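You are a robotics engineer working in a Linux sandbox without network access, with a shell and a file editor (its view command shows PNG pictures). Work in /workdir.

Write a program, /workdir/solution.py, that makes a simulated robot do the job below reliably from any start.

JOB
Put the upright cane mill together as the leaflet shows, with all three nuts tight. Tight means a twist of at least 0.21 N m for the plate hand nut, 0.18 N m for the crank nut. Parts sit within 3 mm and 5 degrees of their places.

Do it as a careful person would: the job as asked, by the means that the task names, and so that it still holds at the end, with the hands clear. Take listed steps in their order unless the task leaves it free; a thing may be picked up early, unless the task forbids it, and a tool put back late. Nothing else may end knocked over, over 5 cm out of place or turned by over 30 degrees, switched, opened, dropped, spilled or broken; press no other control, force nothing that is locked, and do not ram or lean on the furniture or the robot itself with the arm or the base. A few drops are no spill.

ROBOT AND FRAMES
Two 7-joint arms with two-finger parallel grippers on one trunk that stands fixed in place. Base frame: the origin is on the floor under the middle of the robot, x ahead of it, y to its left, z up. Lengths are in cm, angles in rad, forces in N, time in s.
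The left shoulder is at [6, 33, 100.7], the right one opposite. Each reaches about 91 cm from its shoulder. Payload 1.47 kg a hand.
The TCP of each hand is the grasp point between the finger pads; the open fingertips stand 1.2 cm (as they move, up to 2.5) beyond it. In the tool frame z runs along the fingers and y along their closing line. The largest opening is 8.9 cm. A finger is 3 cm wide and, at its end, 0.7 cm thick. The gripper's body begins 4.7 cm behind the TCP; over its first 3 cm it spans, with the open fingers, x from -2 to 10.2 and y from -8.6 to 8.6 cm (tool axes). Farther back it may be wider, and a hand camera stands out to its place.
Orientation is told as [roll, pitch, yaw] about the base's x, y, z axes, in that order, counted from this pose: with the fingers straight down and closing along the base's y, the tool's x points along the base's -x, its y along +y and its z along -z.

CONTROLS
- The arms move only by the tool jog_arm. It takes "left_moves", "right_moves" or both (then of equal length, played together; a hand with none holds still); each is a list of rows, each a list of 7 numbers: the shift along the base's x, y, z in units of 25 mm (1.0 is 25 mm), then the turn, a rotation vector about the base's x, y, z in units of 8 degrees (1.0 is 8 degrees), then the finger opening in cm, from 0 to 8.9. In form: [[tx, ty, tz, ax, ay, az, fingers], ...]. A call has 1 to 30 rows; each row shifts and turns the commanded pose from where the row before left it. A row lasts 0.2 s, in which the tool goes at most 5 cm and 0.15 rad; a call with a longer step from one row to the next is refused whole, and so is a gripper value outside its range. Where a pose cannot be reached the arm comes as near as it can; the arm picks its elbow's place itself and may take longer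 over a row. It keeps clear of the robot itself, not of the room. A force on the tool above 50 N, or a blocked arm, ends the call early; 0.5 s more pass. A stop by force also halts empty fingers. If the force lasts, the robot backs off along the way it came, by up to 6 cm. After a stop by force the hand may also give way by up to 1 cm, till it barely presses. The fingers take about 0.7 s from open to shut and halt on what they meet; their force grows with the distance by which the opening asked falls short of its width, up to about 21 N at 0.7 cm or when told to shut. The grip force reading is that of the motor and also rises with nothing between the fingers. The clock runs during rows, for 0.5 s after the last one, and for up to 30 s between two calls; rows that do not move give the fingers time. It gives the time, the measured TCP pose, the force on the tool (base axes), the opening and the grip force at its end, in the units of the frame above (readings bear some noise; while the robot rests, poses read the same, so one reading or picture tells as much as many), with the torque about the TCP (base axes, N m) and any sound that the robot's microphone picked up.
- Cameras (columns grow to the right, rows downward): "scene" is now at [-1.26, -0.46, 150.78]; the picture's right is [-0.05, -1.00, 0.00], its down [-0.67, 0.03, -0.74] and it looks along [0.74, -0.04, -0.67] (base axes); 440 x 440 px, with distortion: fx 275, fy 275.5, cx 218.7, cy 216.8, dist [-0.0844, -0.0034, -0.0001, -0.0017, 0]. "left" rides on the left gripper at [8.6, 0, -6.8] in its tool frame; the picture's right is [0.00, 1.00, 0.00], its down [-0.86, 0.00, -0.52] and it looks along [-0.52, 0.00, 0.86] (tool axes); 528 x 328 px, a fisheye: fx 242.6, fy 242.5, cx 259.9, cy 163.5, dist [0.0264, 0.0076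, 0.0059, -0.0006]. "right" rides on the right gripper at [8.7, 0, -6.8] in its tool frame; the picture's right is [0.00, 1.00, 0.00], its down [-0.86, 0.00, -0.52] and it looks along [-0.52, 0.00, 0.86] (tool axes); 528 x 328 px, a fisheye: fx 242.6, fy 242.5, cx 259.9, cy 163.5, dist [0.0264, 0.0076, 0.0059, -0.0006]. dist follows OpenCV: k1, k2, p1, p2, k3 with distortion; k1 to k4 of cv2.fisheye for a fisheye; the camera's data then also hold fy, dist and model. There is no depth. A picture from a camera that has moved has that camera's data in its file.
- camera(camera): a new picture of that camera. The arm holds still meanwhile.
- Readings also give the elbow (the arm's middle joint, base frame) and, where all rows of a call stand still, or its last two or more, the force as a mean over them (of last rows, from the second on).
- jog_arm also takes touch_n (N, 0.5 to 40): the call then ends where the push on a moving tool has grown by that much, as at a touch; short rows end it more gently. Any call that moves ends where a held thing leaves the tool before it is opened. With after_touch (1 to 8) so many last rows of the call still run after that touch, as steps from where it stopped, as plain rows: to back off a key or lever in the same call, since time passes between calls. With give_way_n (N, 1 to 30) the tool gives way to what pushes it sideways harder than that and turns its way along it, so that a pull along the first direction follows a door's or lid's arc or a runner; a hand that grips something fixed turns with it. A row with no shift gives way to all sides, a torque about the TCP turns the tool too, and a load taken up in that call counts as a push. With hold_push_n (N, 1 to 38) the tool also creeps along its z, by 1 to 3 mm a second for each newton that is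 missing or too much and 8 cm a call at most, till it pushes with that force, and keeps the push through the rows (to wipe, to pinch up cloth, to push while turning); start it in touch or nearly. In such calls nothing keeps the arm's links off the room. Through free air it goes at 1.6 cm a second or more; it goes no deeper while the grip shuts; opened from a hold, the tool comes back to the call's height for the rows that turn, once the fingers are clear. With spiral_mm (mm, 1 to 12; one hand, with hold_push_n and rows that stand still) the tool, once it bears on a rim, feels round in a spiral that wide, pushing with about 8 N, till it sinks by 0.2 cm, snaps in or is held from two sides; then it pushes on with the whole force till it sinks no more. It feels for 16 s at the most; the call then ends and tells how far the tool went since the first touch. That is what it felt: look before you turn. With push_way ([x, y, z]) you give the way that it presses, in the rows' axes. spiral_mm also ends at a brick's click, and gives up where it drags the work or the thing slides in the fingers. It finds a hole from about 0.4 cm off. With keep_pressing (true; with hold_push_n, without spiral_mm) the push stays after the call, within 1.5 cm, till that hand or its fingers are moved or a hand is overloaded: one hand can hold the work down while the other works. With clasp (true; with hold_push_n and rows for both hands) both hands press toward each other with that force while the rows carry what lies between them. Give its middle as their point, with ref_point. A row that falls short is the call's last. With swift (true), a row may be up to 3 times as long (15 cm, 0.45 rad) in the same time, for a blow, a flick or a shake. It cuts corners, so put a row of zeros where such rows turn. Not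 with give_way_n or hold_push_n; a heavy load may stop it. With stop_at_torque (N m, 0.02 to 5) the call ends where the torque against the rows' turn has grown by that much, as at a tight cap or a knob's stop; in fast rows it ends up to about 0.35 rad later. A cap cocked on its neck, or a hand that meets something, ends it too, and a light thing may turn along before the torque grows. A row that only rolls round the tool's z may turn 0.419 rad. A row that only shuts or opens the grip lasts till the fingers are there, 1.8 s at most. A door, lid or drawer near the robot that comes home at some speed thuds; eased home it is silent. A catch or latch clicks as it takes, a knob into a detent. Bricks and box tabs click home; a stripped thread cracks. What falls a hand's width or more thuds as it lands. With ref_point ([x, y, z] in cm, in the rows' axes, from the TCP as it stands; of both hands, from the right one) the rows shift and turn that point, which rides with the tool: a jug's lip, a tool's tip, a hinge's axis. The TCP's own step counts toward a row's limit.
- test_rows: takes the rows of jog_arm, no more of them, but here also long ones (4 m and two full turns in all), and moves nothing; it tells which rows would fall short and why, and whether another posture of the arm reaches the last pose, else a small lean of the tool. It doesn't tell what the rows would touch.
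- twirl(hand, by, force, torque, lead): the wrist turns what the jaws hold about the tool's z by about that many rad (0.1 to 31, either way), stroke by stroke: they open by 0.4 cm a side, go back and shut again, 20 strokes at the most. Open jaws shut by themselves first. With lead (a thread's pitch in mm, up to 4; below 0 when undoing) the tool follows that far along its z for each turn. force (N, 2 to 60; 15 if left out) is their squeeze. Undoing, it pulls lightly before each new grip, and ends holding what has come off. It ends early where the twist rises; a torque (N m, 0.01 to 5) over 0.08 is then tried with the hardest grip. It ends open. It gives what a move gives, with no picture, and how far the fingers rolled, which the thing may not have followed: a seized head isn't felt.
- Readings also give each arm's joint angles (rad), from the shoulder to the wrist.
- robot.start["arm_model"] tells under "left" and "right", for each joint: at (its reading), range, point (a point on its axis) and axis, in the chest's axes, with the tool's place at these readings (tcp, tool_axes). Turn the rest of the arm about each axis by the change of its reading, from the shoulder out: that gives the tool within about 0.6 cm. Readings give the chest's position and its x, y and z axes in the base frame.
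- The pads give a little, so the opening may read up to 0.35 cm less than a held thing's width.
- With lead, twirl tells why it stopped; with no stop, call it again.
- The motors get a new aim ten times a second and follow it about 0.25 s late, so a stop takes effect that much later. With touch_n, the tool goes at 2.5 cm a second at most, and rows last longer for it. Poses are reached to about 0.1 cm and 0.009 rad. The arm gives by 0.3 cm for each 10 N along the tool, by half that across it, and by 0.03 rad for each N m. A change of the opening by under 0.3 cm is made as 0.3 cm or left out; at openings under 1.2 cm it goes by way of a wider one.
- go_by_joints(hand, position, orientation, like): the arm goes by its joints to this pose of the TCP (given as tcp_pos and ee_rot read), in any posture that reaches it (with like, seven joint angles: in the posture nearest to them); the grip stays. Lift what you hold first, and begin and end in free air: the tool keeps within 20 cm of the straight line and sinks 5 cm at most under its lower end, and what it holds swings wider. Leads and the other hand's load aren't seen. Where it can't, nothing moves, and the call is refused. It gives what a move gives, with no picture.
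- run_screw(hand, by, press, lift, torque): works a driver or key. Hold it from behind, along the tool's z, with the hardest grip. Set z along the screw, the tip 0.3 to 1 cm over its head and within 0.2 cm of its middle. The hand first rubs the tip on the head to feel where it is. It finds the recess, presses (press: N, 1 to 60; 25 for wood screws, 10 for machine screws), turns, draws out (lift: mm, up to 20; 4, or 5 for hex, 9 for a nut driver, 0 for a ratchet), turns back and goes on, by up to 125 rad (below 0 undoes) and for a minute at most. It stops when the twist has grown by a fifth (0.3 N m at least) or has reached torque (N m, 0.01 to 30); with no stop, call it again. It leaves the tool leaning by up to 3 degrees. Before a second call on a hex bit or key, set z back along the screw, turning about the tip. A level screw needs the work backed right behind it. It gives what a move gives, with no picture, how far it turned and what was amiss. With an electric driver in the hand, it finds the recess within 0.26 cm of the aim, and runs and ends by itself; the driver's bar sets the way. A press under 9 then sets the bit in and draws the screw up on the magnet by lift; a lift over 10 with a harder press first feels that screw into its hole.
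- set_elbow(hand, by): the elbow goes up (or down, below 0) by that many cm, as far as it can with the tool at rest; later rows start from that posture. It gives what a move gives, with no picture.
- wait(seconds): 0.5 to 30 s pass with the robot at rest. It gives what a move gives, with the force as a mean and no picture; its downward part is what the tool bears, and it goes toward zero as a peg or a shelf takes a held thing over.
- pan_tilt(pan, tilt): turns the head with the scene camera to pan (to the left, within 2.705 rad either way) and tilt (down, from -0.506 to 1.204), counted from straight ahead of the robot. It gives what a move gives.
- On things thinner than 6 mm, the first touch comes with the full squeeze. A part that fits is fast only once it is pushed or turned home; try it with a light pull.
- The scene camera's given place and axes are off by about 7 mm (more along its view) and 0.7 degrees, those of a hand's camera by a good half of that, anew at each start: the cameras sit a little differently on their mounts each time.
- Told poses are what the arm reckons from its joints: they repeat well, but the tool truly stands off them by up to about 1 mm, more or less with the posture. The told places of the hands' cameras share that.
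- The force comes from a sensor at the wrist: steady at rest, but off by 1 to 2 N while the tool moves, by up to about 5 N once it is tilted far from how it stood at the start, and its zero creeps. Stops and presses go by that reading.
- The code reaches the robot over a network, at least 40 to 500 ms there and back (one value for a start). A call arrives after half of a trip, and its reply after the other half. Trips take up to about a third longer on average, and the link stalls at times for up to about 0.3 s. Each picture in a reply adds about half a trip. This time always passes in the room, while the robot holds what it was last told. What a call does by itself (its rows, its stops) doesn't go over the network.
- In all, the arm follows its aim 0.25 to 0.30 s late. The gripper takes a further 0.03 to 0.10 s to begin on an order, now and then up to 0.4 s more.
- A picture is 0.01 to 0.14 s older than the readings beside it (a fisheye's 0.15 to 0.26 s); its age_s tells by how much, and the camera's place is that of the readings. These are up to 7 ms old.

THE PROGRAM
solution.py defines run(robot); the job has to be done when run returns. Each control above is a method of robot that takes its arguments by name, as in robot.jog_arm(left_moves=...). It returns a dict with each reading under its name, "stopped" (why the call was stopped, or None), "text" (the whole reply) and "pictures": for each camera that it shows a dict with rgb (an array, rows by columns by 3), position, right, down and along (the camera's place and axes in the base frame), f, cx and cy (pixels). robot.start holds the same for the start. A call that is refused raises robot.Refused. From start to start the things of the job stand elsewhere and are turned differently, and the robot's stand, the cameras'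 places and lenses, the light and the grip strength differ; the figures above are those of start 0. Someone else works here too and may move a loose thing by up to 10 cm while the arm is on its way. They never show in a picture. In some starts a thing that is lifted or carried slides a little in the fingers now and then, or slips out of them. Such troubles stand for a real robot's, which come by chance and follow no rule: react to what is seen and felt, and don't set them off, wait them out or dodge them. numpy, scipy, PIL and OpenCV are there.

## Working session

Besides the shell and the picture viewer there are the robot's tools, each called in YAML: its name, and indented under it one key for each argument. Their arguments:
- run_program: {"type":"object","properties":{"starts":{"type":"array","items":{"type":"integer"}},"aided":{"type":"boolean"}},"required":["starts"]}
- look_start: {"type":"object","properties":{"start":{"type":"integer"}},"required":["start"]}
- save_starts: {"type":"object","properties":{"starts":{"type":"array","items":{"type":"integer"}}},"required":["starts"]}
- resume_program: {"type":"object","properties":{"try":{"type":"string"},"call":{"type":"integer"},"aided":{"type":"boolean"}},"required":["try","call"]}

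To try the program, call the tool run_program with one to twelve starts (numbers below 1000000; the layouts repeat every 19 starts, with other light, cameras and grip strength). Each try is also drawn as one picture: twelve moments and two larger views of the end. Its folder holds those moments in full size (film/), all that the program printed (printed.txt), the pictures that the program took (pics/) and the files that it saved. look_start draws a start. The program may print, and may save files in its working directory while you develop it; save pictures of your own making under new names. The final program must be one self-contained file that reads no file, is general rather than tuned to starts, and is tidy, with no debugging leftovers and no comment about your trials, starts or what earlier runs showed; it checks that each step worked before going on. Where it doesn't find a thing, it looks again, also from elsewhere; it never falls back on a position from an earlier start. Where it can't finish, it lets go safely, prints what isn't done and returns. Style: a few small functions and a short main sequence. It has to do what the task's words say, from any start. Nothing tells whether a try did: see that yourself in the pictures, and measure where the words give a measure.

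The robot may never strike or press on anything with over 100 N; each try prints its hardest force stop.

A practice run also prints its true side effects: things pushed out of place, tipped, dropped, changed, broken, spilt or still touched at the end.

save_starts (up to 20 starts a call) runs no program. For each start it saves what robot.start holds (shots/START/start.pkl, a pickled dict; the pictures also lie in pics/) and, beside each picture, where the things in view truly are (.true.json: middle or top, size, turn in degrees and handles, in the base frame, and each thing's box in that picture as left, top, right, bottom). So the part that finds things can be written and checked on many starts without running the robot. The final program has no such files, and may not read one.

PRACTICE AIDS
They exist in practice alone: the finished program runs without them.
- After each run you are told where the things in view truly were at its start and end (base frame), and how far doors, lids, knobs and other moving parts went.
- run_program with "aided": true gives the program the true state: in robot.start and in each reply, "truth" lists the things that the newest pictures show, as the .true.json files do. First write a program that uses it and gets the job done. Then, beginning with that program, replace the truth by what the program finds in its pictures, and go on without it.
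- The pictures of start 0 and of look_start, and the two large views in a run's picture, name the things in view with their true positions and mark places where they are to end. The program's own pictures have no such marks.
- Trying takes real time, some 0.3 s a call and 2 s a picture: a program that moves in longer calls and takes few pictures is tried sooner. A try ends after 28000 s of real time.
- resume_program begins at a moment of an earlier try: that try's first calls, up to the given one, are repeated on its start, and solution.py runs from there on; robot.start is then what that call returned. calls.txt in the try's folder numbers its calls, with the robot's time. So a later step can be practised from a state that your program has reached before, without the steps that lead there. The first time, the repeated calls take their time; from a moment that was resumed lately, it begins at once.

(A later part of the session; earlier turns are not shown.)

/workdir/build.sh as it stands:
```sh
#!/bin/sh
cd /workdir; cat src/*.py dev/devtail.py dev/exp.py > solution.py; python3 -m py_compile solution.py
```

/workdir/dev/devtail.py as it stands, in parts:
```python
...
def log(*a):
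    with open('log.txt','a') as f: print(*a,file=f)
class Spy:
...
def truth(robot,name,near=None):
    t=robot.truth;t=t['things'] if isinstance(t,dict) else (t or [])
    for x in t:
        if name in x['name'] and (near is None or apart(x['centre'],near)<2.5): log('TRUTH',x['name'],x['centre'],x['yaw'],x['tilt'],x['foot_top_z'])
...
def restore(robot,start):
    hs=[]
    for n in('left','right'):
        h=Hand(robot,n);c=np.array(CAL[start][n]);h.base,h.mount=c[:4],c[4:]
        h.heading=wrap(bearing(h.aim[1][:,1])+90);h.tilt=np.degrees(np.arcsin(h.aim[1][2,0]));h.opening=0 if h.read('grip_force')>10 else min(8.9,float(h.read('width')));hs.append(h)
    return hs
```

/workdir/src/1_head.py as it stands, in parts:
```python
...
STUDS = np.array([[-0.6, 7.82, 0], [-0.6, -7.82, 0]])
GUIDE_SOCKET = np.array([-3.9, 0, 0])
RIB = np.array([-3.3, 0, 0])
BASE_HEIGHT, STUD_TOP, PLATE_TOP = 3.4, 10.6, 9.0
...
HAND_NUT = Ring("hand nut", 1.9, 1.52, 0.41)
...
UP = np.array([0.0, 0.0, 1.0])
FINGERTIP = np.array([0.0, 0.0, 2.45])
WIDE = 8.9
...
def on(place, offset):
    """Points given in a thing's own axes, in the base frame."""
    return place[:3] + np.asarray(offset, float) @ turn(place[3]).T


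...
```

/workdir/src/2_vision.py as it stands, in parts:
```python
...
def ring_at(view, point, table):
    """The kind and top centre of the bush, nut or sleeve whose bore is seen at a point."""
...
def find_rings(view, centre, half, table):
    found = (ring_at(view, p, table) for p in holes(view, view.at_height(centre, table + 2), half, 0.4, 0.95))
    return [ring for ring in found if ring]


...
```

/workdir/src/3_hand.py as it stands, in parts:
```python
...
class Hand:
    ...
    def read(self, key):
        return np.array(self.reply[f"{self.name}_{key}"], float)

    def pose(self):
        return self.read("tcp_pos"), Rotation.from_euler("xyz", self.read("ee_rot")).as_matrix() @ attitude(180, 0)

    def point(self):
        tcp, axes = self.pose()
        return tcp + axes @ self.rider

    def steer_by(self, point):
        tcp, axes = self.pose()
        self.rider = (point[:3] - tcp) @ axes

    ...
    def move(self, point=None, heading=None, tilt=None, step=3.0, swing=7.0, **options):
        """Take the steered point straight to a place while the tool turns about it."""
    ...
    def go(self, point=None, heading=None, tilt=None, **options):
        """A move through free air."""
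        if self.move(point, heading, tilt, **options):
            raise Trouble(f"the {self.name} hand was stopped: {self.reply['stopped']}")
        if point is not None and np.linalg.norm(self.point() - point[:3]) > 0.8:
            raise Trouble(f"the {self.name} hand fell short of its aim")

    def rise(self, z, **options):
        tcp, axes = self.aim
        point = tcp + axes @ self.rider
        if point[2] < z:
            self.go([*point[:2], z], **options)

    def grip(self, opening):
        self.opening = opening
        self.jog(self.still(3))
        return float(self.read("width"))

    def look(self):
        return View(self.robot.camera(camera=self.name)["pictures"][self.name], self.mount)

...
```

```bash
cd /workdir && sed -n '/^def run/,$p' runs/007_start11/solution.py | head -80; echo ------; sed -n '/^def restore/,$p' runs/008_start11/solution.py; cat dev/off.py dev/vis0.py mont.py kin.py
```

```text
def run(robot):
    robot=Spy(robot)
    L,R=Hand(robot,'left'),Hand(robot,'right')
    R.unfold();L.unfold()
    R.go([55,-5,98])
    base=find_casting(R.look(),77,True);log(base)
    calibrate(R,base);R.park();calibrate(L,R.base);L.park()
    table=R.base[2]-BASE_HEIGHT
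    for sock in SOCKETS:
        R.rider=FINGERTIP;R.opening=WIDE;R.go([52,-22,98],0,31)
        rings=find_rings(R.look(),np.array([65,-28,76.]),25,table)
        log([(k.name,p.round(1).tolist()) for k,p in rings])
        sl=[p for k,p in rings if k is SLEEVE]+[R.base]
        top=max((p for k,p in rings if k is BUSH),key=lambda p:min(apart(p,s) for s in sl))
        R.opening=4.2;R.go(top+UP*8,0,10);R.go(top+UP*1.5)
        k,top=ring_at(R.look(),top,table);log(k.name,top);truth(robot,'bush',top)
        R.go(top-UP*.58,step=.5);R.grip(0);R.steer_by(top-UP*2.2);log('rider',R.rider);R.rider[1]=0
        log('inhand',fit(R.look(),circle(.5),R.point()+UP*2.2).place[:3]-R.point())
        mouth=on(R.base,sock)
        R.rise(80.5);R.go(on(R.base,[-11,sock[1],3]));R.go(mouth+UP*2)
        v=R.look();log('inhand',fit(v,circle(.5),R.point()+UP*2.2).place[:3]-R.point(),'hole',fit(v,circle(.94),mouth).place[:3]-mouth)
        feel(R,mouth,1.2)
        R.grip(3.6);R.rider=FINGERTIP;R.rise(82);R.look();truth(robot,'bush',mouth);R.rise(92)
    R.park()
    table=L.base[2]-BASE_HEIGHT
    L.go([66,25,98],0,31);v=L.look()
    gears=sorted(steel_tops(v,table+8.8,circle(2.2,hole=False),2.5,3.2),key=lambda p:-p[1]);guides=steel_tops(v,table+8.5,GUIDE_TOP,.7,1.5);log(gears,guides)
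    for place,outline,hold,foot,seat,depth,hd,nm in [(np.array([71,14.2,82.5,0]),GUIDE_TOP,6.3,.7,GUIDE_SOCKET,1.4,0,'guide'),(gears[0],circle(2.2,hole=False),9.6,.3,SOCKETS[0]+UP,1.8,0,'driving'),(gears[1],circle(2.2,hole=False),9.6,.3,SOCKETS[2]+UP,1.8,-12.86,'side'),(gears[2],circle(2.2,hole=False),9.6,.3,SOCKETS[1]+UP,1.8,-12.86,'side')]:
        L.opening=3.;L.go([*place[:2],93],0,20);L.go([*place[:2],table+hold+4.5])
        f=fit(L.look(),outline,place);log(f);xy=f.place[:2]
        L.go([*xy,table+hold],step=.7);L.grip(0);L.steer_by(np.array([*xy,table+foot]));log('rider',L.rider);L.rider[1]=0;L.look()
        L.rise(table+3,step=.4);L.rise(table+11);L.go([58,8,table+11],hd)
        R.go([58,-4,table+12],90,70) if False else None
        mouth=on(L.base,seat);L.go([58,mouth[1],table+11]);L.go([*mouth[:2],table+11+(1 if nm=='side' else 0)]) if nm!='side' else (L.go([58,mouth[1],mouth[2]+1]),L.go(mouth+UP))
        L.look();truth(robot,nm,mouth)
        feel(L,mouth,depth)
        L.grip(3);L.rider=FINGERTIP;L.rise(94);L.look();truth(robot,nm,mouth)
------
def restore(robot,start):
    hs=[]
    for n in('left','right'):
        h=Hand(robot,n);c=np.array(CAL[start][n]);h.base,h.mount=c[:4],c[4:]
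        h.heading=wrap(bearing(h.aim[1][:,1])+90);h.tilt=np.degrees(np.arcsin(h.aim[1][2,0]));h.opening=0 if h.read('grip_force')>10 else min(8.9,float(h.read('width')));hs.append(h)
    return hs
def feel(hand,mouth,depth):
    hand.go(mouth+UP*.4,step=1.)
    log('aimerr',hand.point()-mouth)
    for i in range(3):
        hand.move([*hand.point()[:2],mouth[2]-depth-.1] if i else mouth-UP*(depth+.1),step=.1,touch_n=3)
        log('stop at',hand.point()-mouth)
        if hand.point()[2]<mouth[2]-depth+.25: break
        hand.jog(hand.still(3),hold_push_n=8,spiral_mm=3,push_way=[0,0,-1])
        log('spiral at',hand.point()-mouth)
        if hand.point()[2]<mouth[2]-depth+.25: break
def take(robot,R,kind,table,deep,tilt,heading=0):
    R.rider=FINGERTIP;R.rise(95);R.opening=WIDE;R.go([52,-22,98],0,31)
    rings=find_rings(R.look(),np.array([65,-28,76.]),25,table)
    top=min((p for k,p in rings if k is kind),key=lambda p:p[0])
    R.opening=2*kind.radius+1.4;R.go(top+UP*8,heading,tilt);R.go(top+UP*1.5)
    k,top=ring_at(R.look(),top,table);log(k.name,top)
    R.go(top-UP*deep,step=.5);R.grip(0);R.steer_by(top-UP*kind.height);log('rider',R.rider);R.rider[1]=0
def run(robot):
    robot=Spy(robot)
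    L,R=restore(robot,11)
    L.park()
    table=R.base[2]-BASE_HEIGHT
    for stud in STUDS:
        take(robot,R,SLEEVE,table,2.,20)
        mouth=on(R.base,stud+UP*STUD_TOP)
        R.rise(84);R.go(on(R.base,[-12,stud[1],9]),20);R.go(mouth+[-4,0,1]);R.go(mouth+UP)
        v=R.look();log('inhand',fit(v,circle(.445),R.point()+UP*8).place[:3]-R.point())
        feel(R,mouth,STUD_TOP)
        R.grip(3.2);R.rider=FINGERTIP;R.rise(90);R.look();truth(robot,'sleeve',mouth)
    R.park()
    table=L.base[2]-BASE_HEIGHT
    L.grip(WIDE);pl=find_casting(L.look(),table+1,False);log(pl);pl[2]=table+1
    L.go(on(pl,RIB+UP*15),pl[3]-90,20);L.go(on(pl,RIB+UP*5))
    f=fit_casting(L.look(),pl);log(f);pl=f.place;truth(robot,'top plate')
    L.grip(3);L.go(on(pl,RIB+UP*3),pl[3]-90);L.go(on(pl,RIB+UP*.75),step=.5);L.grip(0);L.steer_by(pl[:3]-UP);L.look()
    L.rise(80,step=1);L.look();truth(robot,'top plate');mouth=on(L.base,UP*STUD_TOP)
    L.go([58,-3,82],-90);L.go([58,-3,92.2]);L.go([*mouth[:2],92.2]);L.go(mouth+UP*.6,step=.5)
    log(fit_casting(L.look(),[*(L.point()+UP),0]),L.point());truth(robot,'top plate')
    feel(L,mouth,2.6)
    L.grip(2.5);L.rider=FINGERTIP;L.rise(93);L.look();truth(robot,'top plate');L.park()
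    table=R.base[2]-BASE_HEIGHT
    for sock,hd in zip(SOCKETS,(0,80,80)):
        take(robot,R,BUSH,table,.58,10)
        top=13.8 if hd==0 else 10.1
        mouth=on(R.base,sock+UP*top)
        R.rise(81);R.go(on(R.base,[-12,sock[1],top+1]),hd);R.go(mouth+UP*2)
        R.look()
        feel(R,mouth,top-PLATE_TOP+1.2)
        R.grip(3.4);R.rider=FINGERTIP;R.rise(93);R.look();truth(robot,'bush',mouth)
    take(robot,R,HAND_NUT,table,.8,20)
    mouth=on(R.base,STUDS[1]+UP*STUD_TOP)
    R.rise(90);R.go(mouth+UP*2,60);R.look()
    R.go(mouth+UP*.4);R.move(mouth-UP*2,step=.1,touch_n=3);log('stop at',R.point()-mouth);R.look();truth(robot,'hand nut',mouth)
import sys,glob,json,re
sys.path.insert(0,'/workdir/dev')
exec(''.join(open(f).read() for f in sorted(glob.glob('/workdir/src/*.py'))))
from vis0 import load,save
np.set_printoptions(precision=2,suppress=True,linewidth=200)
log=print
import numpy as np, cv2, json, glob
from PIL import Image
from scipy.spatial.transform import Rotation as Rot
from scipy.optimize import least_squares
from scipy.ndimage import map_coordinates
np.set_printoptions(precision=3,suppress=True,linewidth=170)
def load(path):
    d=json.load(open(path[:-4]+'.json'))
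    d={k:(np.array(v) if isinstance(v,list) else v) for k,v in d.items()}
    d['rgb']=np.array(Image.open(path).convert('RGB'));d['path']=path
    return d
class View:
    def __init__(s,pic,fix=np.zeros(6)):
        s.pic=pic;s.rgb=pic['rgb'].astype(np.float32);s.set(fix)
    def set(s,fix):
        p=s.pic;fix=np.r_[fix,np.zeros(10-len(fix))]
        A=Rot.from_matrix(np.array([p['right'],p['down'],p['along']]).T).as_matrix()
        s.o=p['position']+A@fix[:3];s.A=A@Rot.from_rotvec(fix[3:6]).as_matrix()
        s.f=np.array([p['f'],p['fy']])*(1+fix[6]);s.c=np.array([p['cx'],p['cy']])+fix[7:9];s.k=np.array(p['dist'])+[fix[9],0,0,0]
        return s
    def px(s,P):
        q=(np.asarray(P,float)-s.o)@s.A;r=np.hypot(q[...,0],q[...,1])+1e-12;t=np.arctan2(r,q[...,2])
        d=t*np.polyval([*s.k[::-1],1],t*t)
        return q[...,:2]*(d/r)[...,None]*s.f+s.c
    def ray(s,uv):
        n=(np.asarray(uv,float)-s.c)/s.f;d=np.linalg.norm(n,axis=-1,keepdims=True)+1e-12;t=d
        for _ in range(8): t=d/np.polyval([*s.k[::-1],1],t*t)
        return np.concatenate([n/d*np.sin(t),np.cos(t)],-1)@s.A.T
    def at(s,uv,z):
        r=s.ray(uv);return s.o+r*((z-s.o[2])/r[...,2:])
    def sample(s,P):
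        uv=s.px(P).astype(np.float32)
        return cv2.remap(s.rgb,uv[...,0],uv[...,1],cv2.INTER_CUBIC)
    def top(s,c,half,res=.05):
        hx,hy=(half,half) if np.isscalar(half) else half
        X,Y=np.meshgrid(c[0]+np.arange(hx,-hx-1e-9,-res),c[1]+np.arange(hy,-hy-1e-9,-res),indexing='ij')
        return s.sample(np.dstack([X,Y,np.full_like(X,c[2])]))
def circle(v,c,r,wt,reach=(.6,.25,.2),n=48):
    c=np.array(c,float);a=np.arange(n)*2*np.pi/n;D=np.c_[np.cos(a),np.sin(a),0*a]
    for h in reach:
        t=np.arange(-h,h+.01,.02)
        g=np.diff(v.sample(c+D[:,None]*(r+t)[None,:,None])@np.array(wt,np.float32),axis=1)
        g=cv2.GaussianBlur(g,(9,1),2)
        m=g.max(1);w=np.clip(g-.6*m[:,None],0,None);e=(w*(t[:-1]+.01)).sum(1)/(w.sum(1)+1e-9)
        ok=m>.3*np.percentile(m,75)
        A=np.c_[D[:,:2],np.ones(n)];W=ok*1.
        for sc in (.3,.15,.08,.05,.04,.04):
            x=np.linalg.lstsq(A*W[:,None],e*W,rcond=None)[0];res=e-A@x;W=ok/(1+(res/sc)**2)
        c[:2]+=x[:2]
    return c,r+x[2],np.mean(ok&(abs(res)<.05))
def tri(obs):
    A=np.zeros((3,3));b=np.zeros(3)
    for v,uv in obs:
        r=v.ray(uv);M=np.eye(3)-np.outer(r,r);A+=M;b+=M@v.o
    return np.linalg.solve(A,b)
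def save(ims,cols=4,name='m.png'):
    ims=[np.clip(i,0,255).astype(np.uint8) for i in ims];h=max(i.shape[0] for i in ims);w=max(i.shape[1] for i in ims)
    W=np.zeros((h*((len(ims)+cols-1)//cols),w*min(cols,len(ims)),3),np.uint8)
    for k,i in enumerate(ims): W[k//cols*h:k//cols*h+i.shape[0],k%cols*w:k%cols*w+i.shape[1]]=i if i.ndim==3 else i[...,None]
    Image.fromarray(W).save('/workdir/'+name)
def side(v,xy,z0,z1,half=2,res=.02):
    d=np.array([*(np.array(xy)-v.o[:2]),0]);d/=np.linalg.norm(d);u=np.array([d[1],-d[0],0])
    Z,U=np.meshgrid(np.arange(z1,z0-1e-9,-res),np.arange(-half,half+1e-9,res),indexing='ij')
    im=v.sample(np.array([*xy,0])+U[...,None]*u+Z[...,None]*[0,0,1.]);im=np.ascontiguousarray(np.clip(im,0,255).astype(np.uint8))
    for z in np.arange(np.ceil(z0),z1+.01,.5):
        r=int(round((z1-z)/res));cv2.line(im,(0,r),(25 if z%1==0 else 12,r),(255,255,0));im[r,::8]=(255,255,0) if z%1==0 else im[r,::8]
        if z%1==0: cv2.putText(im,str(int(z)),(2,r-2),0,.4,(255,255,0))
    for t in np.arange(-int(half),half,1): im[::8,int(round((t+half)/res))]=(255,0,255)
    return im
def topg(v,c,half,res=.02):
    hx,hy=(half,half) if np.isscalar(half) else half
    im=np.ascontiguousarray(np.clip(v.top(c,half,res),0,255).astype(np.uint8))
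    for t in np.arange(-int(hx),hx,1): im[int(round((t+hx)/res)),::8 if t else 3]=(255,0,255)
    for t in np.arange(-int(hy),hy,1): im[::8 if t else 3,int(round((t+hy)/res))]=(255,0,255)
    return im
import sys
from PIL import Image, ImageDraw
# usage: mont.py out scale cols [crop=l,t,r,b] files
out,sc,cols=sys.argv[1],float(sys.argv[2]),int(sys.argv[3]);fs=sys.argv[4:];crop=None
if fs[0].startswith('crop='): crop=tuple(map(int,fs[0][5:].split(',')));fs=fs[1:]
ims=[]
for f in fs:
    m=Image.open(f).convert('RGB')
    if crop: m=m.crop(crop)
    if '_left' in f or '_right' in f: m=m.rotate(180)
    m=m.resize((int(m.width*sc),int(m.height*sc)),Image.LANCZOS)
    ImageDraw.Draw(m).text((2,2),f.split('/')[-1],fill=(255,255,0));ims.append(m)
w=max(m.width for m in ims);h=max(m.height for m in ims)
W=Image.new('RGB',(w*min(cols,len(ims)),h*((len(ims)+cols-1)//cols)))
for i,m in enumerate(ims): W.paste(m,((i%cols)*w,(i//cols)*h))
W.save(out)
import numpy as np, pickle
from scipy.spatial.transform import Rotation as Rot
from scipy.optimize import least_squares
DOWN=np.diag([-1.,1.,-1.])
def ori(roll=0,pitch=0,yaw=0): return Rot.from_euler('xyz',[roll,pitch,yaw],degrees=True).as_matrix()@DOWN
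M=pickle.load(open('/workdir/shots/0/start.pkl','rb'))['arm_model']
def fk(h,q):
    m=M[h];p=np.array(m['tcp']);R=np.array(m['tool_axes']).T
    for i in range(6,-1,-1):
        a=np.array(m['axis'][i]);Q=Rot.from_rotvec(a/np.linalg.norm(a)*(q[i]-m['at'][i])).as_matrix()
        p=m['point'][i]+Q@(p-m['point'][i]);R=Q@R
    return p+[0,0,100.7],R
def ik(h,p,R,q0=None):
    m=M[h];lo,hi=np.array(m['range']).T
    if q0 is None: q0=[.7,.5,-.2,1.2,0.1,1.3,-2.6] if h=='left' else [2.8,-.9,-2.2,1.1,-.6,1.5,-2.6]
    def f(q):
        a,b=fk(h,q);return np.r_[a-p,30*Rot.from_matrix(b@R.T).as_rotvec()]
    r=least_squares(f,q0,bounds=(lo,hi));return r.x,np.linalg.norm(r.fun)
```

resume_program:
  try: "008_start11"
  call: 316
  aided: true

```text
start 11: the program ran to its end; ended at 854 s after 62 calls; force stops 0; side effects: cm nut1 is still touched; cm plate is still touched; picture: runs/009_start11/film.png
truly, at the start (base frame, cm): brass bush middle [60.9, -17.6, 75.1], turned -67.0 degrees; brass bush middle [55.4, -23.2, 75.1], turned -120.0 degrees; brass bush middle [55.3, -36.0, 75.1], turned -100.0 degrees; brass bush middle [60.2, -22.4, 75.1], turned -84.0 degrees; brass bush middle [55.8, -30.7, 75.1], turned -114.0 degrees; brass bush middle [61.2, -35.7, 75.1], turned -112.0 degrees; driving roller middle [71.0, 37.5, 81.7], turned -90.0 degrees; side roller middle [71.0, 29.0, 79.9], turned -90.0 degrees; side roller middle [71.0, 20.5, 79.9], turned -90.0 degrees; cane guide middle [71.1, 14.2, 78.6], turned -90.0 degrees; spacer sleeve middle [53.4, -42.5, 78.0], turned -83.0 degrees; spacer sleeve middle [72.3, -37.5, 78.0], turned -70.0 degrees; mill top plate middle [57.0, 20.3, 75.5], turned -84.0 degrees; mill crank middle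 [82.4, -16.7, 76.7], turned -65.0 degrees; plate hand nut middle [66.8, -21.5, 74.9], turned -69.0 degrees; plate hand nut middle [74.0, -31.7, 74.9], turned -96.0 degrees
truly, at the end (base frame, cm): brass bush middle [70.6, -3.0, 86.3], turned -99.0 degrees; brass bush middle [67.5, 0.9, 86.2], turned -25.0 degrees; brass bush middle [67.4, -6.8, 86.2], turned -21.0 degrees; driving roller middle [70.6, -3.0, 83.8], turned -94.0 degrees; side roller middle [67.4, -6.8, 82.0], turned -103.0 degrees; side roller middle [67.5, 0.9, 82.0], turned -98.0 degrees; cane guide middle [66.8, -3.0, 79.7], turned -90.0 degrees; spacer sleeve middle [70.1, 4.8, 81.4], turned -64.0 degrees; spacer sleeve middle [70.0, -10.7, 81.4], turned -43.0 degrees; mill top plate middle [68.9, -2.9, 86.9], turned -90.0 degrees; mill crank middle [82.4, -16.7, 76.7], turned -65.0 degrees; plate hand nut middle [66.8, -21.5, 74.9], turned -69.0 degrees; plate hand nut middle [70.0, -10.8, 87.7], turned 12.0 degrees; crank nut middle [82.1, -37.5, 74.9], turned -75.0 degrees; leaflet middle [100.5, 10.2, 87.3], turned -83.0 degrees
```

```bash
cd /workdir && cat runs/009_start11/log.txt | cut -c1-330 | head -100
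```

```text
[ 70.13 -10.84  87.89]
  #1 jog r t705.5 [69.5 -10.19 90.57] [-0.005 0.349 2.27] F[-3.1 0.9 2.7] T[0.0 0.06 -0.02] w2.96 g22.1 {'hold_push_n': 3, 'stop_at_torque': 0.15}
after stroke [ 70.05 -10.82  87.17]
  #2 jog r t707.2 [69.49 -10.16 90.41] [-0.005 0.349 2.27] F[0.1 0.4 0.5] T[-0.01 0.05 -0.04] w3.76 g0.1 
  #3 jog r t712.3 [69.99 -11.69 90.36] [0.0 0.346 -1.742] F[-0.1 0.0 -0.5] T[0.04 -0.02 -0.03] w3.76 g0.1 
  #4 jog r t714.0 [69.88 -11.67 90.41] [-0.002 0.346 -1.742] F[-2.8 -0.2 -0.5] T[0.03 0.06 -0.02] w2.99 g22.6 
  #5 camera right
TRUTH plate hand nut [70.0, -10.8, 88.1] -149.0 0 [87.1, 89.0]
  #6 jog r t719.6 [69.5 -10.17 90.37] [0.002 0.347 2.276] F[-3.9 0.9 2.9] T[-0.05 0.13 -0.03] w2.99 g23.5 {'hold_push_n': 3, 'stop_at_torque': 0.15}
after stroke [ 70.03 -10.8   86.97]
  #7 jog r t721.6 [69.49 -10.17 90.37] [0.002 0.347 2.276] F[0.1 0.4 0.3] T[-0.02 0.04 -0.03] w3.81 g0.1 
  #8 jog r t726.7 [70.05 -11.83 90.15] [0.005 0.352 -1.749] F[-0.3 0.3 -0.5] T[0.01 -0.04 -0.05] w3.81 g0.0 
  #9 jog r t728.4 [69.87 -11.75 90.13] [-0.002 0.349 -1.745] F[-5.6 -1.3 1.1] T[-0.03 -0.07 0.01] w2.99 g22.8 
  #10 camera right
TRUTH plate hand nut [70.0, -10.8, 88.0] 80.0 0 [87.1, 89.0]
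  #11 jog r t734.0 [69.44 -10.11 90.11] [0.004 0.345 2.269] F[-5.2 1.3 2.2] T[0.03 0.04 -0.06] w2.99 g22.8 {'hold_push_n': 3, 'stop_at_torque': 0.15}
after stroke [ 69.96 -10.75  86.71]
  #12 jog r t736.1 [69.44 -10.12 90.11] [0.002 0.345 2.269] F[0.0 0.6 0.2] T[-0.06 0.04 -0.05] w3.81 g0.1 
  #13 jog r t741.2 [70.09 -11.89 90.0] [-0.006 0.349 -1.751] F[0.0 0.4 -0.6] T[-0.02 -0.01 -0.04] w3.81 g0.0 
  #14 jog r t742.9 [69.88 -11.81 89.99] [-0.01 0.349 -1.751] F[-5.0 -0.2 0.6] T[0.0 0.05 -0.03] w2.99 g22.7 
  #15 camera right
TRUTH plate hand nut [70.0, -10.8, 88.0] -50.0 0 [87.0, 88.9]
  #16 jog r t748.5 [69.58 -10.29 89.94] [-0.002 0.349 2.271] F[-2.2 2.4 2.4] T[-0.05 0.07 -0.02] w2.81 g22.5 {'hold_push_n': 3, 'stop_at_torque': 0.15}
after stroke [ 70.12 -10.92  86.54]
  #17 jog r t750.2 [69.69 -10.4 89.73] [-0.002 0.349 2.271] F[0.0 0.7 0.2] T[-0.08 0.02 -0.04] w3.81 g0.1 
  #18 jog r t755.3 [69.97 -11.8 89.77] [0.0 0.351 -1.75] F[-0.5 0.2 -1.0] T[0.03 -0.08 -0.06] w3.81 g0.0 
  #19 jog r t757.1 [69.87 -11.7 89.78] [-0.003 0.352 -1.75] F[-2.8 0.5 -0.2] T[0.07 0.06 -0.02] w2.75 g23.1 
  #20 jog r t762.2 [69.43 -10.12 89.79] [-0.002 0.349 2.267] F[-3.7 1.9 3.1] T[-0.11 0.11 -0.04] w2.75 g23.0 {'hold_push_n': 3, 'stop_at_torque': 0.15}
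after stroke [ 69.97 -10.75  86.39]
  #21 jog r t764.3 [69.43 -10.12 89.79] [-0.002 0.349 2.266] F[0.0 0.7 0.3] T[-0.07 0.04 -0.04] w3.81 g0.0 
  #22 jog r t769.4 [70.04 -11.9 89.57] [0.007 0.352 -1.747] F[-0.1 0.4 -0.7] T[0.0 -0.02 -0.05] w3.81 g0.1 
  #23 jog r t771.3 [69.87 -11.75 89.58] [0.0 0.353 -1.744] F[-4.4 0.1 0.3] T[0.02 -0.01 -0.03] w2.75 g23.0 
  #24 jog r t776.3 [69.44 -10.09 89.55] [0.002 0.347 2.271] F[-5.7 1.6 3.3] T[0.12 0.01 -0.05] w2.75 g22.6 {'hold_push_n': 3, 'stop_at_torque': 0.15}
after stroke [ 69.97 -10.73  86.15]
  #25 jog r t778.4 [69.44 -10.09 89.55] [0.002 0.347 2.269] F[0.0 0.4 0.2] T[-0.03 0.03 -0.03] w3.81 g0.0 
  #26 jog r t783.5 [70.07 -12.02 89.42] [-0.002 0.351 -1.749] F[-0.1 0.2 -0.8] T[0.03 -0.03 -0.04] w3.81 g0.1 
  #27 jog r t785.2 [69.84 -11.84 89.45] [-0.007 0.351 -1.747] F[-4.4 0.9 0.4] T[0.07 0.04 -0.03] w2.75 g23.5 
  #28 camera right
TRUTH plate hand nut [70.0, -10.8, 87.8] -78.0 0 [86.9, 88.8]
  #29 jog r t790.8 [69.37 -10.05 89.4] [0.0 0.347 2.276] F[-5.6 4.4 2.3] T[0.06 0.17 -0.02] w2.75 g23.0 {'hold_push_n': 3, 'stop_at_torque': 0.15}
after stroke [ 69.91 -10.68  86.  ]
  #30 jog r t792.9 [69.37 -10.05 89.4] [0.0 0.347 2.276] F[-0.3 0.4 0.2] T[-0.03 -0.02 -0.03] w3.76 g0.1 
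  #31 jog r t798.0 [70.2 -12.21 89.27] [0.0 0.357 -1.756] F[-1.6 0.5 -0.5] T[-0.01 -0.01 -0.03] w3.81 g0.5 
  #32 jog r t799.8 [69.82 -12.04 89.24] [-0.009 0.356 -1.752] F[-9.4 -0.2 1.0] T[0.05 0.07 0.03] w2.96 g22.2 
  #33 jog r t805.3 [69.58 -10.25 89.31] [0.003 0.337 2.271] F[-6.6 3.4 2.1] T[0.12 0.15 -0.03] w2.75 g22.8 {'hold_push_n': 3, 'stop_at_torque': 0.15}
after stroke [ 70.08 -10.86  85.9 ]
  #34 jog r t807.4 [69.57 -10.25 89.31] [0.003 0.337 2.271] F[-0.2 0.6 0.2] T[-0.07 -0.02 -0.04] w3.76 g0.0 
  #35 jog r t812.5 [70.19 -12.1 89.13] [0.004 0.359 -1.754] F[-0.9 0.1 -0.8] T[0.03 -0.05 -0.05] w3.81 g0.3 
  #36 jog r t814.2 [69.85 -11.86 89.1] [-0.004 0.359 -1.75] F[-7.7 0.6 1.4] T[0.05 0.04 0.02] w2.92 g22.9 
  #37 jog r t816.2 [69.41 -11.58 89.16] [0.0 0.33 -2.253] F[-2.4 -1.1 0.6] T[0.08 0.09 -0.06] w2.92 g22.8 {'hold_push_n': 3, 'stop_at_torque': 0.15} stopped in row 6 (right hand): the torque grew by the amount asked; the commanded pose is now the measured one
after stroke [ 69.89 -10.98  85.74]
  #38 jog r t817.9 [69.45 -11.62 89.13] [-0.002 0.33 -2.253] F[-0.4 0.4 -0.1] T[0.01 -0.04 -0.07] w3.81 g0.2 
  #39 jog r t820.2 [69.96 -11.63 89.12] [0.002 0.333 -1.752] F[-0.2 0.4 -0.8] T[0.0 -0.03 -0.06] w3.81 g0.1 
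  #40 jog r t822.0 [69.89 -11.61 89.14] [0.0 0.333 -1.752] F[-2.7 0.0 -0.4] T[0.05 0.01 -0.05] w2.96 g22.5 
  #41 jog r t823.4 [69.76 -11.64 89.17] [0.004 0.326 -1.89] F[-2.6 -0.6 1.0] T[0.0 0.04 -0.03] w2.96 g23.5 {'hold_push_n': 3, 'stop_at_torque': 0.15} stopped in row 3 (right hand): the torque grew by the amount asked; the commanded pose is now the measured one
after stroke [ 70.01 -10.93  85.75]
  #42 jog r t825.1 [69.76 -11.65 89.17] [0.004 0.326 -1.89] F[-0.2 0.3 -0.8] T[0.01 -0.04 -0.06] w3.84 g0.0 
  #43 jog r t826.8 [70.02 -11.55 89.09] [-0.002 0.33 -1.749] F[-0.2 0.2 -0.7] T[0.02 -0.04 -0.05] w3.84 g0.1 
  #44 jog r t828.4 [69.92 -11.52 89.11] [-0.005 0.328 -1.749] F[-3.0 -0.2 0.3] T[0.02 0.02 -0.03] w2.96 g23.8 
  #45 camera right
TRUTH plate hand nut [70.0, -10.8, 87.7] 32.0 0 [86.8, 88.7]
  #46 jog r t830.3 [69.82 -11.57 89.15] [-0.003 0.318 -1.854] F[-1.6 -0.3 0.3] T[-0.04 -0.02 -0.03] w2.96 g22.8 {'hold_push_n': 3, 'stop_at_torque': 0.15} stopped in row 3 (right hand): the torque grew by the amount asked; the commanded pose is now the measured one
after stroke [ 70.01 -10.87  85.73]
  #47 jog r t832.0 [69.81 -11.47 89.16] [-0.003 0.318 -1.855] F[-0.1 0.1 -0.7] T[0.03 -0.03 -0.04] w3.76 g0.1 
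  #48 jog r t833.5 [70.0 -11.55 89.11] [-0.004 0.318 -1.749] F[0.1 0.2 -0.7] T[0.03 0.0 -0.04] w3.76 g0.0 
  #49 jog r t835.1 [69.91 -11.5 89.11] [-0.006 0.318 -1.74] F[-2.8 0.1 0.1] T[0.05 0.04 -0.03] w2.96 g22.7 
  #50 jog r t836.5 [69.86 -11.48 89.14] [-0.009 0.311 -1.824] F[-2.3 -0.6 1.9] T[-0.02 -0.02 -0.03] w2.96 g22.6 {'hold_push_n': 3, 'stop_at_torque': 0.15} stopped in row 3 (right hand): the torque grew by the amount asked; the commanded pose is now the measured one
after stroke [ 70.01 -10.79  85.71]
  #51 jog r t838.1 [69.86 -11.49 89.15] [-0.009 0.311 -1.824] F[-0.1 0.0 -0.6] T[0.04 -0.01 -0.04] w3.84 g0.1 
  #52 jog r t839.6 [69.95 -11.55 89.14] [0.005 0.313 -1.744] F[-0.4 0.1 -0.7] T[0.04 -0.06 -0.06] w3.84 g0.2 
  #53 jog r t841.3 [69.9 -11.52 89.16] [0.004 0.313 -1.744] F[-2.4 0.6 -0.4] T[0.05 0.0 -0.04] w2.87 g22.7 
  #54 jog r t842.6 [69.86 -11.51 89.17] [0.002 0.309 -1.829] F[-1.4 1.0 -0.1] T[0.01 -0.03 -0.02] w2.87 g23.0 {'hold_push_n': 3, 'stop_at_torque': 0.15} stopped in row 3 (right hand): the torque grew by the amount asked; the commanded pose is now the measured one
after stroke [ 70.04 -10.84  85.74]
  #55 jog r t844.3 [69.86 -11.51 89.18] [0.002 0.309 -1.829] F[0.0 0.3 -0.8] T[0.03 -0.02 -0.05] w3.76 g0.0 
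  #56 jog r t845.8 [69.93 -11.51 89.13] [0.004 0.309 -1.747] F[-0.1 0.2 -0.7] T[0.04 -0.03 -0.05] w3.76 g0.1 
  #57 jog r t847.5 [69.88 -11.48 89.16] [0.0 0.307 -1.747] F[-1.8 0.6 0.1] T[0.0 0.05 -0.01] w2.75 g22.6 
  #58 jog r t848.7 [69.9 -11.49 89.19] [0.005 0.302 -1.772] F[-2.6 0.7 1.3] T[-0.08 -0.11 -0.02] w2.75 g22.8 {'hold_push_n': 3, 'stop_at_torque': 0.15} stopped in row 2 (right hand): the torque grew by the amount asked; the commanded pose is now the measured one
after stroke [ 70.05 -10.83  85.75]
  #59 jog r t850.3 [69.91 -11.49 89.19] [-0.002 0.3 -1.773] F[-0.1 0.3 -0.7] T[0.01 -0.02 -0.04] w3.76 g0.1 
  #60 jog r t851.8 [69.92 -11.52 89.12] [-0.002 0.305 -1.747] F[-0.1 0.4 -0.7] T[-0.01 -0.01 -0.04] w3.76 g0.0 
  #61 jog r t853.5 [69.91 -11.51 89.13] [-0.004 0.305 -1.747] F[-0.4 0.6 -0.6] T[-0.02 0.0 -0.04] w2.75 g23.0 
  #62 camera right
TRUTH plate hand nut [70.0, -10.8, 87.7] 12.0 0 [86.8, 88.7]
```

```bash
cd /workdir && sed -i 's/RIB = np.array(\[-3.3, 0, 0\])/RIB = np.array([-3.5, 0, 0])/' src/1_head.py && cat > dev/exp.py <<'E'
def twist(h,axis):
    return float(h.read('ft_torque')[2]+np.cross(h.read('tcp_pos')-axis[:3],h.read('contact_force'))[2]/100)
def run(robot):
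    robot=Spy(robot)
    L,R=restore(robot,11)
    R.rider=np.array([-0.38,0,3.48]);p=R.point();log(p)
    axis=on(R.base,STUDS[1])-[.08,0,0]
    R.move(None,-50,hold_push_n=3,push_way=[0,0,-1],stop_at_torque=.15);log('after stroke',R.point())
    z=R.point()[2]
    for i in range(24):
        R.grip(3.8);R.aim=R.pose();log('zero',twist(R,axis));R.go([*axis[:2],z],100,20,swing=8);R.grip(0)
        z-=.125*170/360
        s=R.move([*axis[:2],z],-70,stop_at_torque=.12,swing=8);log('stroke',i,R.heading,R.point(),twist(R,axis))
        if s: break
    R.look();truth(robot,'hand nut',axis)
    R.grip(3.8);R.aim=R.pose();R.go([*axis[:2],z],80,20);log('zero',twist(R,axis));R.grip(0)
    for i in range(25):
        R.move(None,R.heading-4);log('step',R.heading,twist(R,axis),R.read('width'))
        if i%6==5: R.look();truth(robot,'hand nut',axis)
    R.grip(3.8);R.rise(92)
E
./build.sh
```

```text
(no output)
```

resume_program:
  try: "008_start11"
  call: 316
  aided: true

```text
start 11: the program ran to its end; ended at 940 s after 84 calls; force stops 0; side effects: none; picture: runs/010_start11/film.png
truly, at the start (base frame, cm): brass bush middle [60.9, -17.6, 75.1], turned -67.0 degrees; brass bush middle [55.4, -23.2, 75.1], turned -120.0 degrees; brass bush middle [55.3, -36.0, 75.1], turned -100.0 degrees; brass bush middle [60.2, -22.4, 75.1], turned -84.0 degrees; brass bush middle [55.8, -30.7, 75.1], turned -114.0 degrees; brass bush middle [61.2, -35.7, 75.1], turned -112.0 degrees; driving roller middle [71.0, 37.5, 81.7], turned -90.0 degrees; side roller middle [71.0, 29.0, 79.9], turned -90.0 degrees; side roller middle [71.0, 20.5, 79.9], turned -90.0 degrees; cane guide middle [71.1, 14.2, 78.6], turned -90.0 degrees; spacer sleeve middle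 [53.4, -42.5, 78.0], turned -83.0 degrees; spacer sleeve middle [72.3, -37.5, 78.0], turned -70.0 degrees; mill top plate middle [57.0, 20.3, 75.5], turned -84.0 degrees; mill crank middle [82.4, -16.7, 76.7], turned -65.0 degrees; plate hand nut middle [66.8, -21.5, 74.9], turned -69.0 degrees; plate hand nut middle [74.0, -31.7, 74.9], turned -96.0 degrees
truly, at the end (base frame, cm): brass bush middle [70.6, -3.0, 86.3], turned -101.0 degrees; brass bush middle [67.5, 0.8, 86.3], turned -28.0 degrees; brass bush middle [67.4, -6.8, 86.3], turned -28.0 degrees; driving roller middle [70.6, -3.0, 83.8], turned -94.0 degrees; side roller middle [67.4, -6.7, 82.0], turned -103.0 degrees; side roller middle [67.4, 0.8, 82.0], turned -98.0 degrees; cane guide middle [66.8, -3.0, 79.7], turned -90.0 degrees; spacer sleeve middle [70.1, 4.8, 81.4], turned -63.0 degrees; spacer sleeve middle [70.0, -10.8, 81.4], turned -44.0 degrees; mill top plate middle [69.0, -3.0, 86.9], turned -90.0 degrees; mill crank middle [82.4, -16.7, 76.7], turned -65.0 degrees; plate hand nut middle [66.8, -21.5, 74.9], turned -69.0 degrees; plate hand nut middle [70.0, -10.8, 87.3], turned -71.0 degrees; crank nut middle [82.1, -37.5, 74.9], turned -75.0 degrees; leaflet middle [100.5, 10.2, 87.3], turned -83.0 degrees
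```

```bash
cd /workdir && grep -E "^[^ ]|stopped|sound" runs/010_start11/log.txt | grep -v ^zero | cut -c1-220; grep ^zero runs/010_start11/log.txt | cut -c5-11 | tr '\n' ' '; sed -n '20,32p' runs/010_start11/log.txt | cut -c1-160;  tail -12 runs/010_start11/log.txt | cut -c1-160; ls runs/010_start11
```

```text
[ 70.13 -10.84  87.9 ]
after stroke [ 70.04 -10.8   87.17]
stroke 0 -70.0 [ 70.   -10.75  87.18] -0.00680904374668934
stroke 1 -70.0 [ 69.99 -10.72  87.17] -0.0059833399672198015
stroke 2 -70.0 [ 70.   -10.74  87.16] -0.0076555045641968425
stroke 3 -70.0 [ 69.98 -10.68  86.92] -0.0011567574087190374
stroke 4 -70.0 [ 69.93 -10.61  87.  ] 0.011419878234029117
stroke 5 -70.0 [ 69.94 -10.6   86.71] 0.011002259795846176
stroke 6 -70.0 [ 70.03 -10.83  86.69] -0.006044353349843136
stroke 7 -70.0 [ 70.02 -10.81  86.71] -0.033031839336526585
stroke 8 -70.0 [ 70.03 -10.77  86.76] -0.02061824410076749
stroke 9 -70.0 [ 69.99 -10.76  86.5 ] -0.0008611552594183433
stroke 10 -70.0 [ 69.97 -10.68  86.5 ] -0.006734150089505286
  #49 jog r t886.4 [69.24 -10.21 89.94] [-0.005 0.346 2.48] F[-0.9 2.4 0.0] T[0.06 -0.1 -0.21] w2.75 g23.4 {'stop_at_torque': 0.12} stopped in row 20 (right hand): the torque grew by the amount asked; the commanded pose 
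stroke 11 -37.809310330009396 [ 69.9  -10.7   86.54] -0.22252939851828235
TRUTH plate hand nut [70.0, -10.8, 87.3] -61.0 0 [86.4, 88.3]
step 76.0 0.08583879380842598 2.99
step 72.0 0.1614131578687757 2.99
step 68.0 0.07372547074886963 2.96
step 64.0 0.020557083486095935 2.96
step 60.0 -0.03617006248456587 2.92
step 56.0 -0.12397784183432242 2.84
TRUTH plate hand nut [70.0, -10.8, 87.3] -61.0 0 [86.4, 88.3]
step 52.0 0.10410174090951879 2.75
step 48.0 0.1349927247809996 2.75
step 44.0 0.2782298761069146 2.81
step 40.0 0.18088370329722706 2.84
step 36.0 0.22059184897098696 2.87
step 32.0 0.12233463623655227 2.92
TRUTH plate hand nut [70.0, -10.8, 87.3] -70.0 0 [86.4, 88.3]
step 28.0 0.2108057386458651 2.96
step 24.0 0.13068956583617777 2.99
step 20.0 0.12550469764507194 2.99
step 16.0 0.057415656050474814 2.99
step 12.0 0.03682679975748305 2.96
step 8.0 -0.172168501521399 2.92
TRUTH plate hand nut [70.0, -10.8, 87.3] -70.0 0 [86.4, 88.3]
step 4.0 -0.058915694145009155 2.87
step 0.0 -0.12709853746384095 2.81
step -4.0 0.034983600591012076 2.81
step -8.0 0.1438050481374578 2.84
step -12.0 0.20907413102974992 2.92
step -16.0 0.0843908133254469 2.96
TRUTH plate hand nut [70.0, -10.8, 87.3] -71.0 0 [86.4, 88.3]
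step -20.0 0.15008028800782003 2.96
 -0.041  -0.042  -0.020  -0.031  -0.020  -0.019  -0.019  -0.029  -0.041  -0.021  -0.029  -0.042  -0.029   #13 jog r t749.4 [69.72 -9.96 90.56] [0.0 0.347 1.922] F[1.5 5.1 0.6] T[0.08 0.07 0.02] w2.81 g23.2 {'stop_at_torque': 0.12}
stroke 2 -70.0 [ 70.   -10.74  87.16] -0.0076555045641968425
  #14 jog r t752.0 [69.72 -9.96 90.56] [-0.002 0.347 1.918] F[0.0 0.6 0.6] T[-0.05 0.02 -0.03] w3.81 g0.1 
zero -0.03168711002821982
  #15 jog r t757.6 [70.07 -11.92 90.34] [0.004 0.356 -1.389] F[-0.1 0.2 -0.6] T[0.01 -0.02 -0.03] w3.81 g0.1 
  #16 jog r t759.3 [70.22 -11.96 90.37] [0.007 0.356 -1.391] F[3.2 1.1 -0.7] T[0.02 -0.08 -0.06] w2.92 g23.0 
  #17 jog r t765.0 [69.67 -9.91 90.32] [-0.007 0.349 1.922] F[-1.0 6.2 0.3] T[0.04 0.06 0.01] w2.81 g22.2 {'stop_at_torque': 0.12}
stroke 3 -70.0 [ 69.98 -10.68  86.92] -0.0011567574087190374
  #18 jog r t767.5 [69.68 -9.91 90.32] [-0.009 0.349 1.915] F[-0.1 0.6 0.4] T[-0.06 0.01 -0.02] w3.81 g0.0 
zero -0.020989438739931213
  #19 jog r t773.1 [70.11 -12.0 90.4] [0.009 0.352 -1.386] F[-0.1 0.3 -0.8] T[0.01 0.0 -0.03] w3.81 g0.0 
  #20 jog r t774.8 [70.24 -12.02 90.41] [0.012 0.353 -1.386] F[2.7 0.8 -0.7] T[0.03 -0.06 -0.06] w2.92 g22.8 
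  #21 jog r t780.6 [69.66 -9.84 90.4] [0.005 0.345 1.932] F[0.5 6.9 0.4] T[0.13 0.15 0.04] w2.81 g22.9 {'stop_at_torque': 0.12}
  #78 jog r t930.2 [69.18 -10.69 89.85] [0.007 0.353 3.014] F[-1.8 1.1 0.9] T[-0.22 0.17 0.15] w2.84 g23.3 
step -8.0 0.1438050481374578 2.84
  #79 jog r t931.7 [69.19 -10.62 89.87] [0.002 0.349 2.938] F[-2.8 0.9 0.1] T[0.03 0.02 0.21] w2.92 g22.9 
step -12.0 0.20907413102974992 2.92
  #80 jog r t933.3 [69.23 -10.57 89.87] [0.002 0.35 2.866] F[0.9 1.7 -0.2] T[-0.21 0.16 0.1] w2.96 g22.5 
step -16.0 0.0843908133254469 2.96
  #81 camera right
TRUTH plate hand nut [70.0, -10.8, 87.3] -71.0 0 [86.4, 88.3]
  #82 jog r t935.3 [69.25 -10.52 89.85] [0.003 0.347 2.795] F[-1.4 0.6 0.0] T[0.05 0.07 0.15] w2.96 g22.6 
step -20.0 0.15008028800782003 2.96
  #83 jog r t937.8 [69.29 -10.55 89.76] [0.004 0.346 2.784] F[0.4 0.7 -0.1] T[-0.06 0.07 -0.06] w3.81 g0.0 
  #84 jog r t939.4 [69.27 -10.55 95.37] [-0.004 0.349 2.789] F[0.6 0.6 -0.1] T[-0.06 0.1 -0.07] w3.81 g0.1 
calls.txt
film
film.png
log.txt
pics
printed.txt
solution.py
```

```bash
cd /workdir
cat dev/t2.py; ls runs/006_start0/pics/*.png; tail -3 runs/010_start11/calls.txt | cut -c1-200; python3 summ.py 2>/dev/null | grep -i crank | head -20; cat summ.py
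```

```text
exec(open('/workdir/dev/off.py').read())
for s in (0,8,10,13,16,18):
    for f in sorted(glob.glob(f'runs/006_start{s}/pics/*_right.png'))[1:]:
        v=View(load(f),np.zeros(6))
        r=find_rings(v,np.array([68,-30,76.]),25,74)
        print(s,[sum(k is K for k,p in r) for K in (BUSH,CRANK_NUT,HAND_NUT,SLEEVE)],find_casting(v,77,True),end=' ')
    v=View(load(sorted(glob.glob(f'runs/006_start{s}/pics/*_left.png'))[1]),np.zeros(6))
    print(find_casting(v,75,False),len(steel_tops(v,82.8,circle(2.2,hole=False),2.5,3.2)),steel_tops(v,82.5,GUIDE_TOP,.7,1.5))
runs/006_start0/pics/000_left.png
runs/006_start0/pics/000_right.png
runs/006_start0/pics/000_scene.png
runs/006_start0/pics/005_right.png
runs/006_start0/pics/007_right.png
runs/006_start0/pics/009_left.png
398 935.3 s jog_arm
399 937.8 s jog_arm
400 939.4 s jog_arm
   mill crank [77.0, -21.6, 76.7] [10.3, 2.4, 5.4] -121.0 0 [74.0, 79.4] 
   mill crank [79.9, -26.6, 76.7] [10.3, 2.4, 5.4] -98.0 0 [74.0, 79.4] 
   mill crank [79.9, -18.1, 76.7] [10.3, 2.4, 5.4] -61.0 0 [74.0, 79.4] 
   mill crank [76.1, -23.3, 76.7] [10.3, 2.4, 5.4] -101.0 0 [74.0, 79.4] 
   mill crank [76.7, -31.3, 76.7] [10.3, 2.4, 5.4] -83.0 0 [74.0, 79.4] 
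   mill crank [75.3, -26.9, 76.7] [10.3, 2.4, 5.4] -81.0 0 [74.0, 79.4] 
   mill crank [82.7, -28.6, 76.7] [10.3, 2.4, 5.4] -78.0 0 [74.0, 79.4] 
   mill crank [78.7, -27.7, 76.7] [10.3, 2.4, 5.4] -106.0 0 [74.0, 79.4] 
   mill crank [76.6, -27.5, 76.7] [10.3, 2.4, 5.4] -82.0 0 [74.0, 79.4] 
   mill crank [76.7, -26.6, 76.7] [10.3, 2.4, 5.4] -92.0 0 [74.0, 79.4] 
   mill crank [83.0, -26.4, 76.7] [10.3, 2.4, 5.4] -80.0 0 [74.0, 79.4] 
   mill crank [82.4, -16.7, 76.7] [10.3, 2.4, 5.4] -65.0 0 [74.0, 79.4] 
   mill crank [77.4, -16.8, 76.7] [10.3, 2.4, 5.4] -91.0 0 [74.0, 79.4] 
   mill crank [76.1, -25.6, 76.7] [10.3, 2.4, 5.4] -98.0 0 [74.0, 79.4] 
   mill crank [83.3, -26.8, 76.7] [10.3, 2.4, 5.4] -90.0 0 [74.0, 79.4] 
   mill crank [80.3, -29.2, 76.7] [10.3, 2.4, 5.4] -71.0 0 [74.0, 79.4] 
   mill crank [85.5, -25.3, 76.7] [10.3, 2.4, 5.4] -104.0 0 [74.0, 79.4] 
   mill crank [75.9, -23.1, 76.7] [10.3, 2.4, 5.4] -81.0 0 [74.0, 79.4] 
   mill crank [78.3, -14.8, 76.7] [10.3, 2.4, 5.4] -94.0 0 [74.0, 79.4] 
import json,glob
for s in range(19):
    seen={}
    for c in ['scene','left','right']:
        for t in json.load(open(f'shots/{s}/pics/000_{c}.true.json'))['things']:
            seen[(t['name'],tuple(t['centre']))]=t
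    print('start',s)
    for k,t in sorted(seen.items()):
        print('  ',t['name'],t['centre'],t['size'],t['yaw'],t['tilt'],t['foot_top_z'],{a:b for a,b in t.items() if a not in('name','centre','size','yaw','tilt','foot_top_z','box')} or '')
```

```bash
cd /workdir && cat > dev/exp.py <<'E'
def twist(h,axis):
    return round(float(h.read('ft_torque')[2]+np.cross(h.read('tcp_pos')-axis[:3],h.read('contact_force'))[2]/100),3)
def feel(hand,mouth,depth):
    hand.go(mouth+UP*.4,step=1.)
    hand.move(mouth-UP*(depth+.1),step=.1,touch_n=3)
    log('stop at',hand.point()-mouth)
def take(robot,R,kind,table,deep,tilt,heading=0):
    R.rider=FINGERTIP;R.rise(95);R.opening=WIDE;R.go([52,-22,98],0,31)
    rings=find_rings(R.look(),np.array([65,-28,76.]),25,table)
    top=min((p for k,p in rings if k is kind),key=lambda p:p[0])
    R.opening=2*kind.radius+1.4;R.go(top+UP*8,heading,tilt);R.go(top+UP*1.5)
    k,top=ring_at(R.look(),top,table);log(k.name,top)
    R.go(top-UP*deep,step=.5);R.grip(0);R.steer_by(top-UP*kind.height);log('rider',R.rider);R.rider[1]=0
def run(robot):
    robot=Spy(robot)
    L,R=restore(robot,11)
    table=R.base[2]-BASE_HEIGHT
    R.rider=np.array([-0.38,0,3.48]);z=86.45;R.opening=3.8
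    axis=on(R.base,STUDS[1])-[.08,0,0]
    R.go([*axis[:2],90],41,20);R.go([*axis[:2],z],41,20);log('zero',twist(R,axis));R.grip(0)
    for d in [2]*7+[-2]*18:
        R.move(None,R.heading+d);log('step',R.heading,twist(R,axis),R.read('width'))
        R.look();truth(robot,'hand nut',axis)
    R.grip(3.8);R.rise(92)
    take(robot,R,HAND_NUT,table,.8,20)
    mouth=on(R.base,STUDS[0]+UP*STUD_TOP)
    R.rise(93);R.go(mouth+UP*5,90);R.go(mouth+UP*2);R.look()
    feel(R,mouth,1);R.look();truth(robot,'hand nut',mouth)
    R.move(None,-30,hold_push_n=3,push_way=[0,0,-1]);log('after stroke',R.point());R.look();truth(robot,'hand nut',mouth)
    z=R.point()[2];axis=R.point()
    for i in range(26):
        R.grip(3.8);R.aim=R.pose();R.go([*axis[:2],z],95,20,swing=8);R.grip(0)
        z-=.125*130/360
        s=R.move([*axis[:2],z],-35,stop_at_torque=.12,swing=8);log('stroke',i,R.heading,R.point(),twist(R,axis))
        if s: break
    R.look();truth(robot,'hand nut',axis)
    h=R.heading+45*((90-R.heading)//45)
    R.grip(3.8);R.aim=R.pose();R.go([*axis[:2],z],h,20);log('zero',twist(R,axis));R.grip(0)
    for i in range(20):
        R.move(None,R.heading-2);log('step',R.heading,twist(R,axis),R.read('width'))
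        if i%4==3: R.look();truth(robot,'hand nut',axis)
    R.grip(3.8);R.rider=FINGERTIP;R.rise(95)
    R.grip(WIDE)
    for p,hd,t in [([70.6,-3,93],0,20),([66,-3,93],0,20),([67,-32,97],0,31),([72,-22,90],0,31)]:
        R.go(p,hd,t);R.look();truth(robot,'crank')
E
./build.sh
```

```text
(no output)
```

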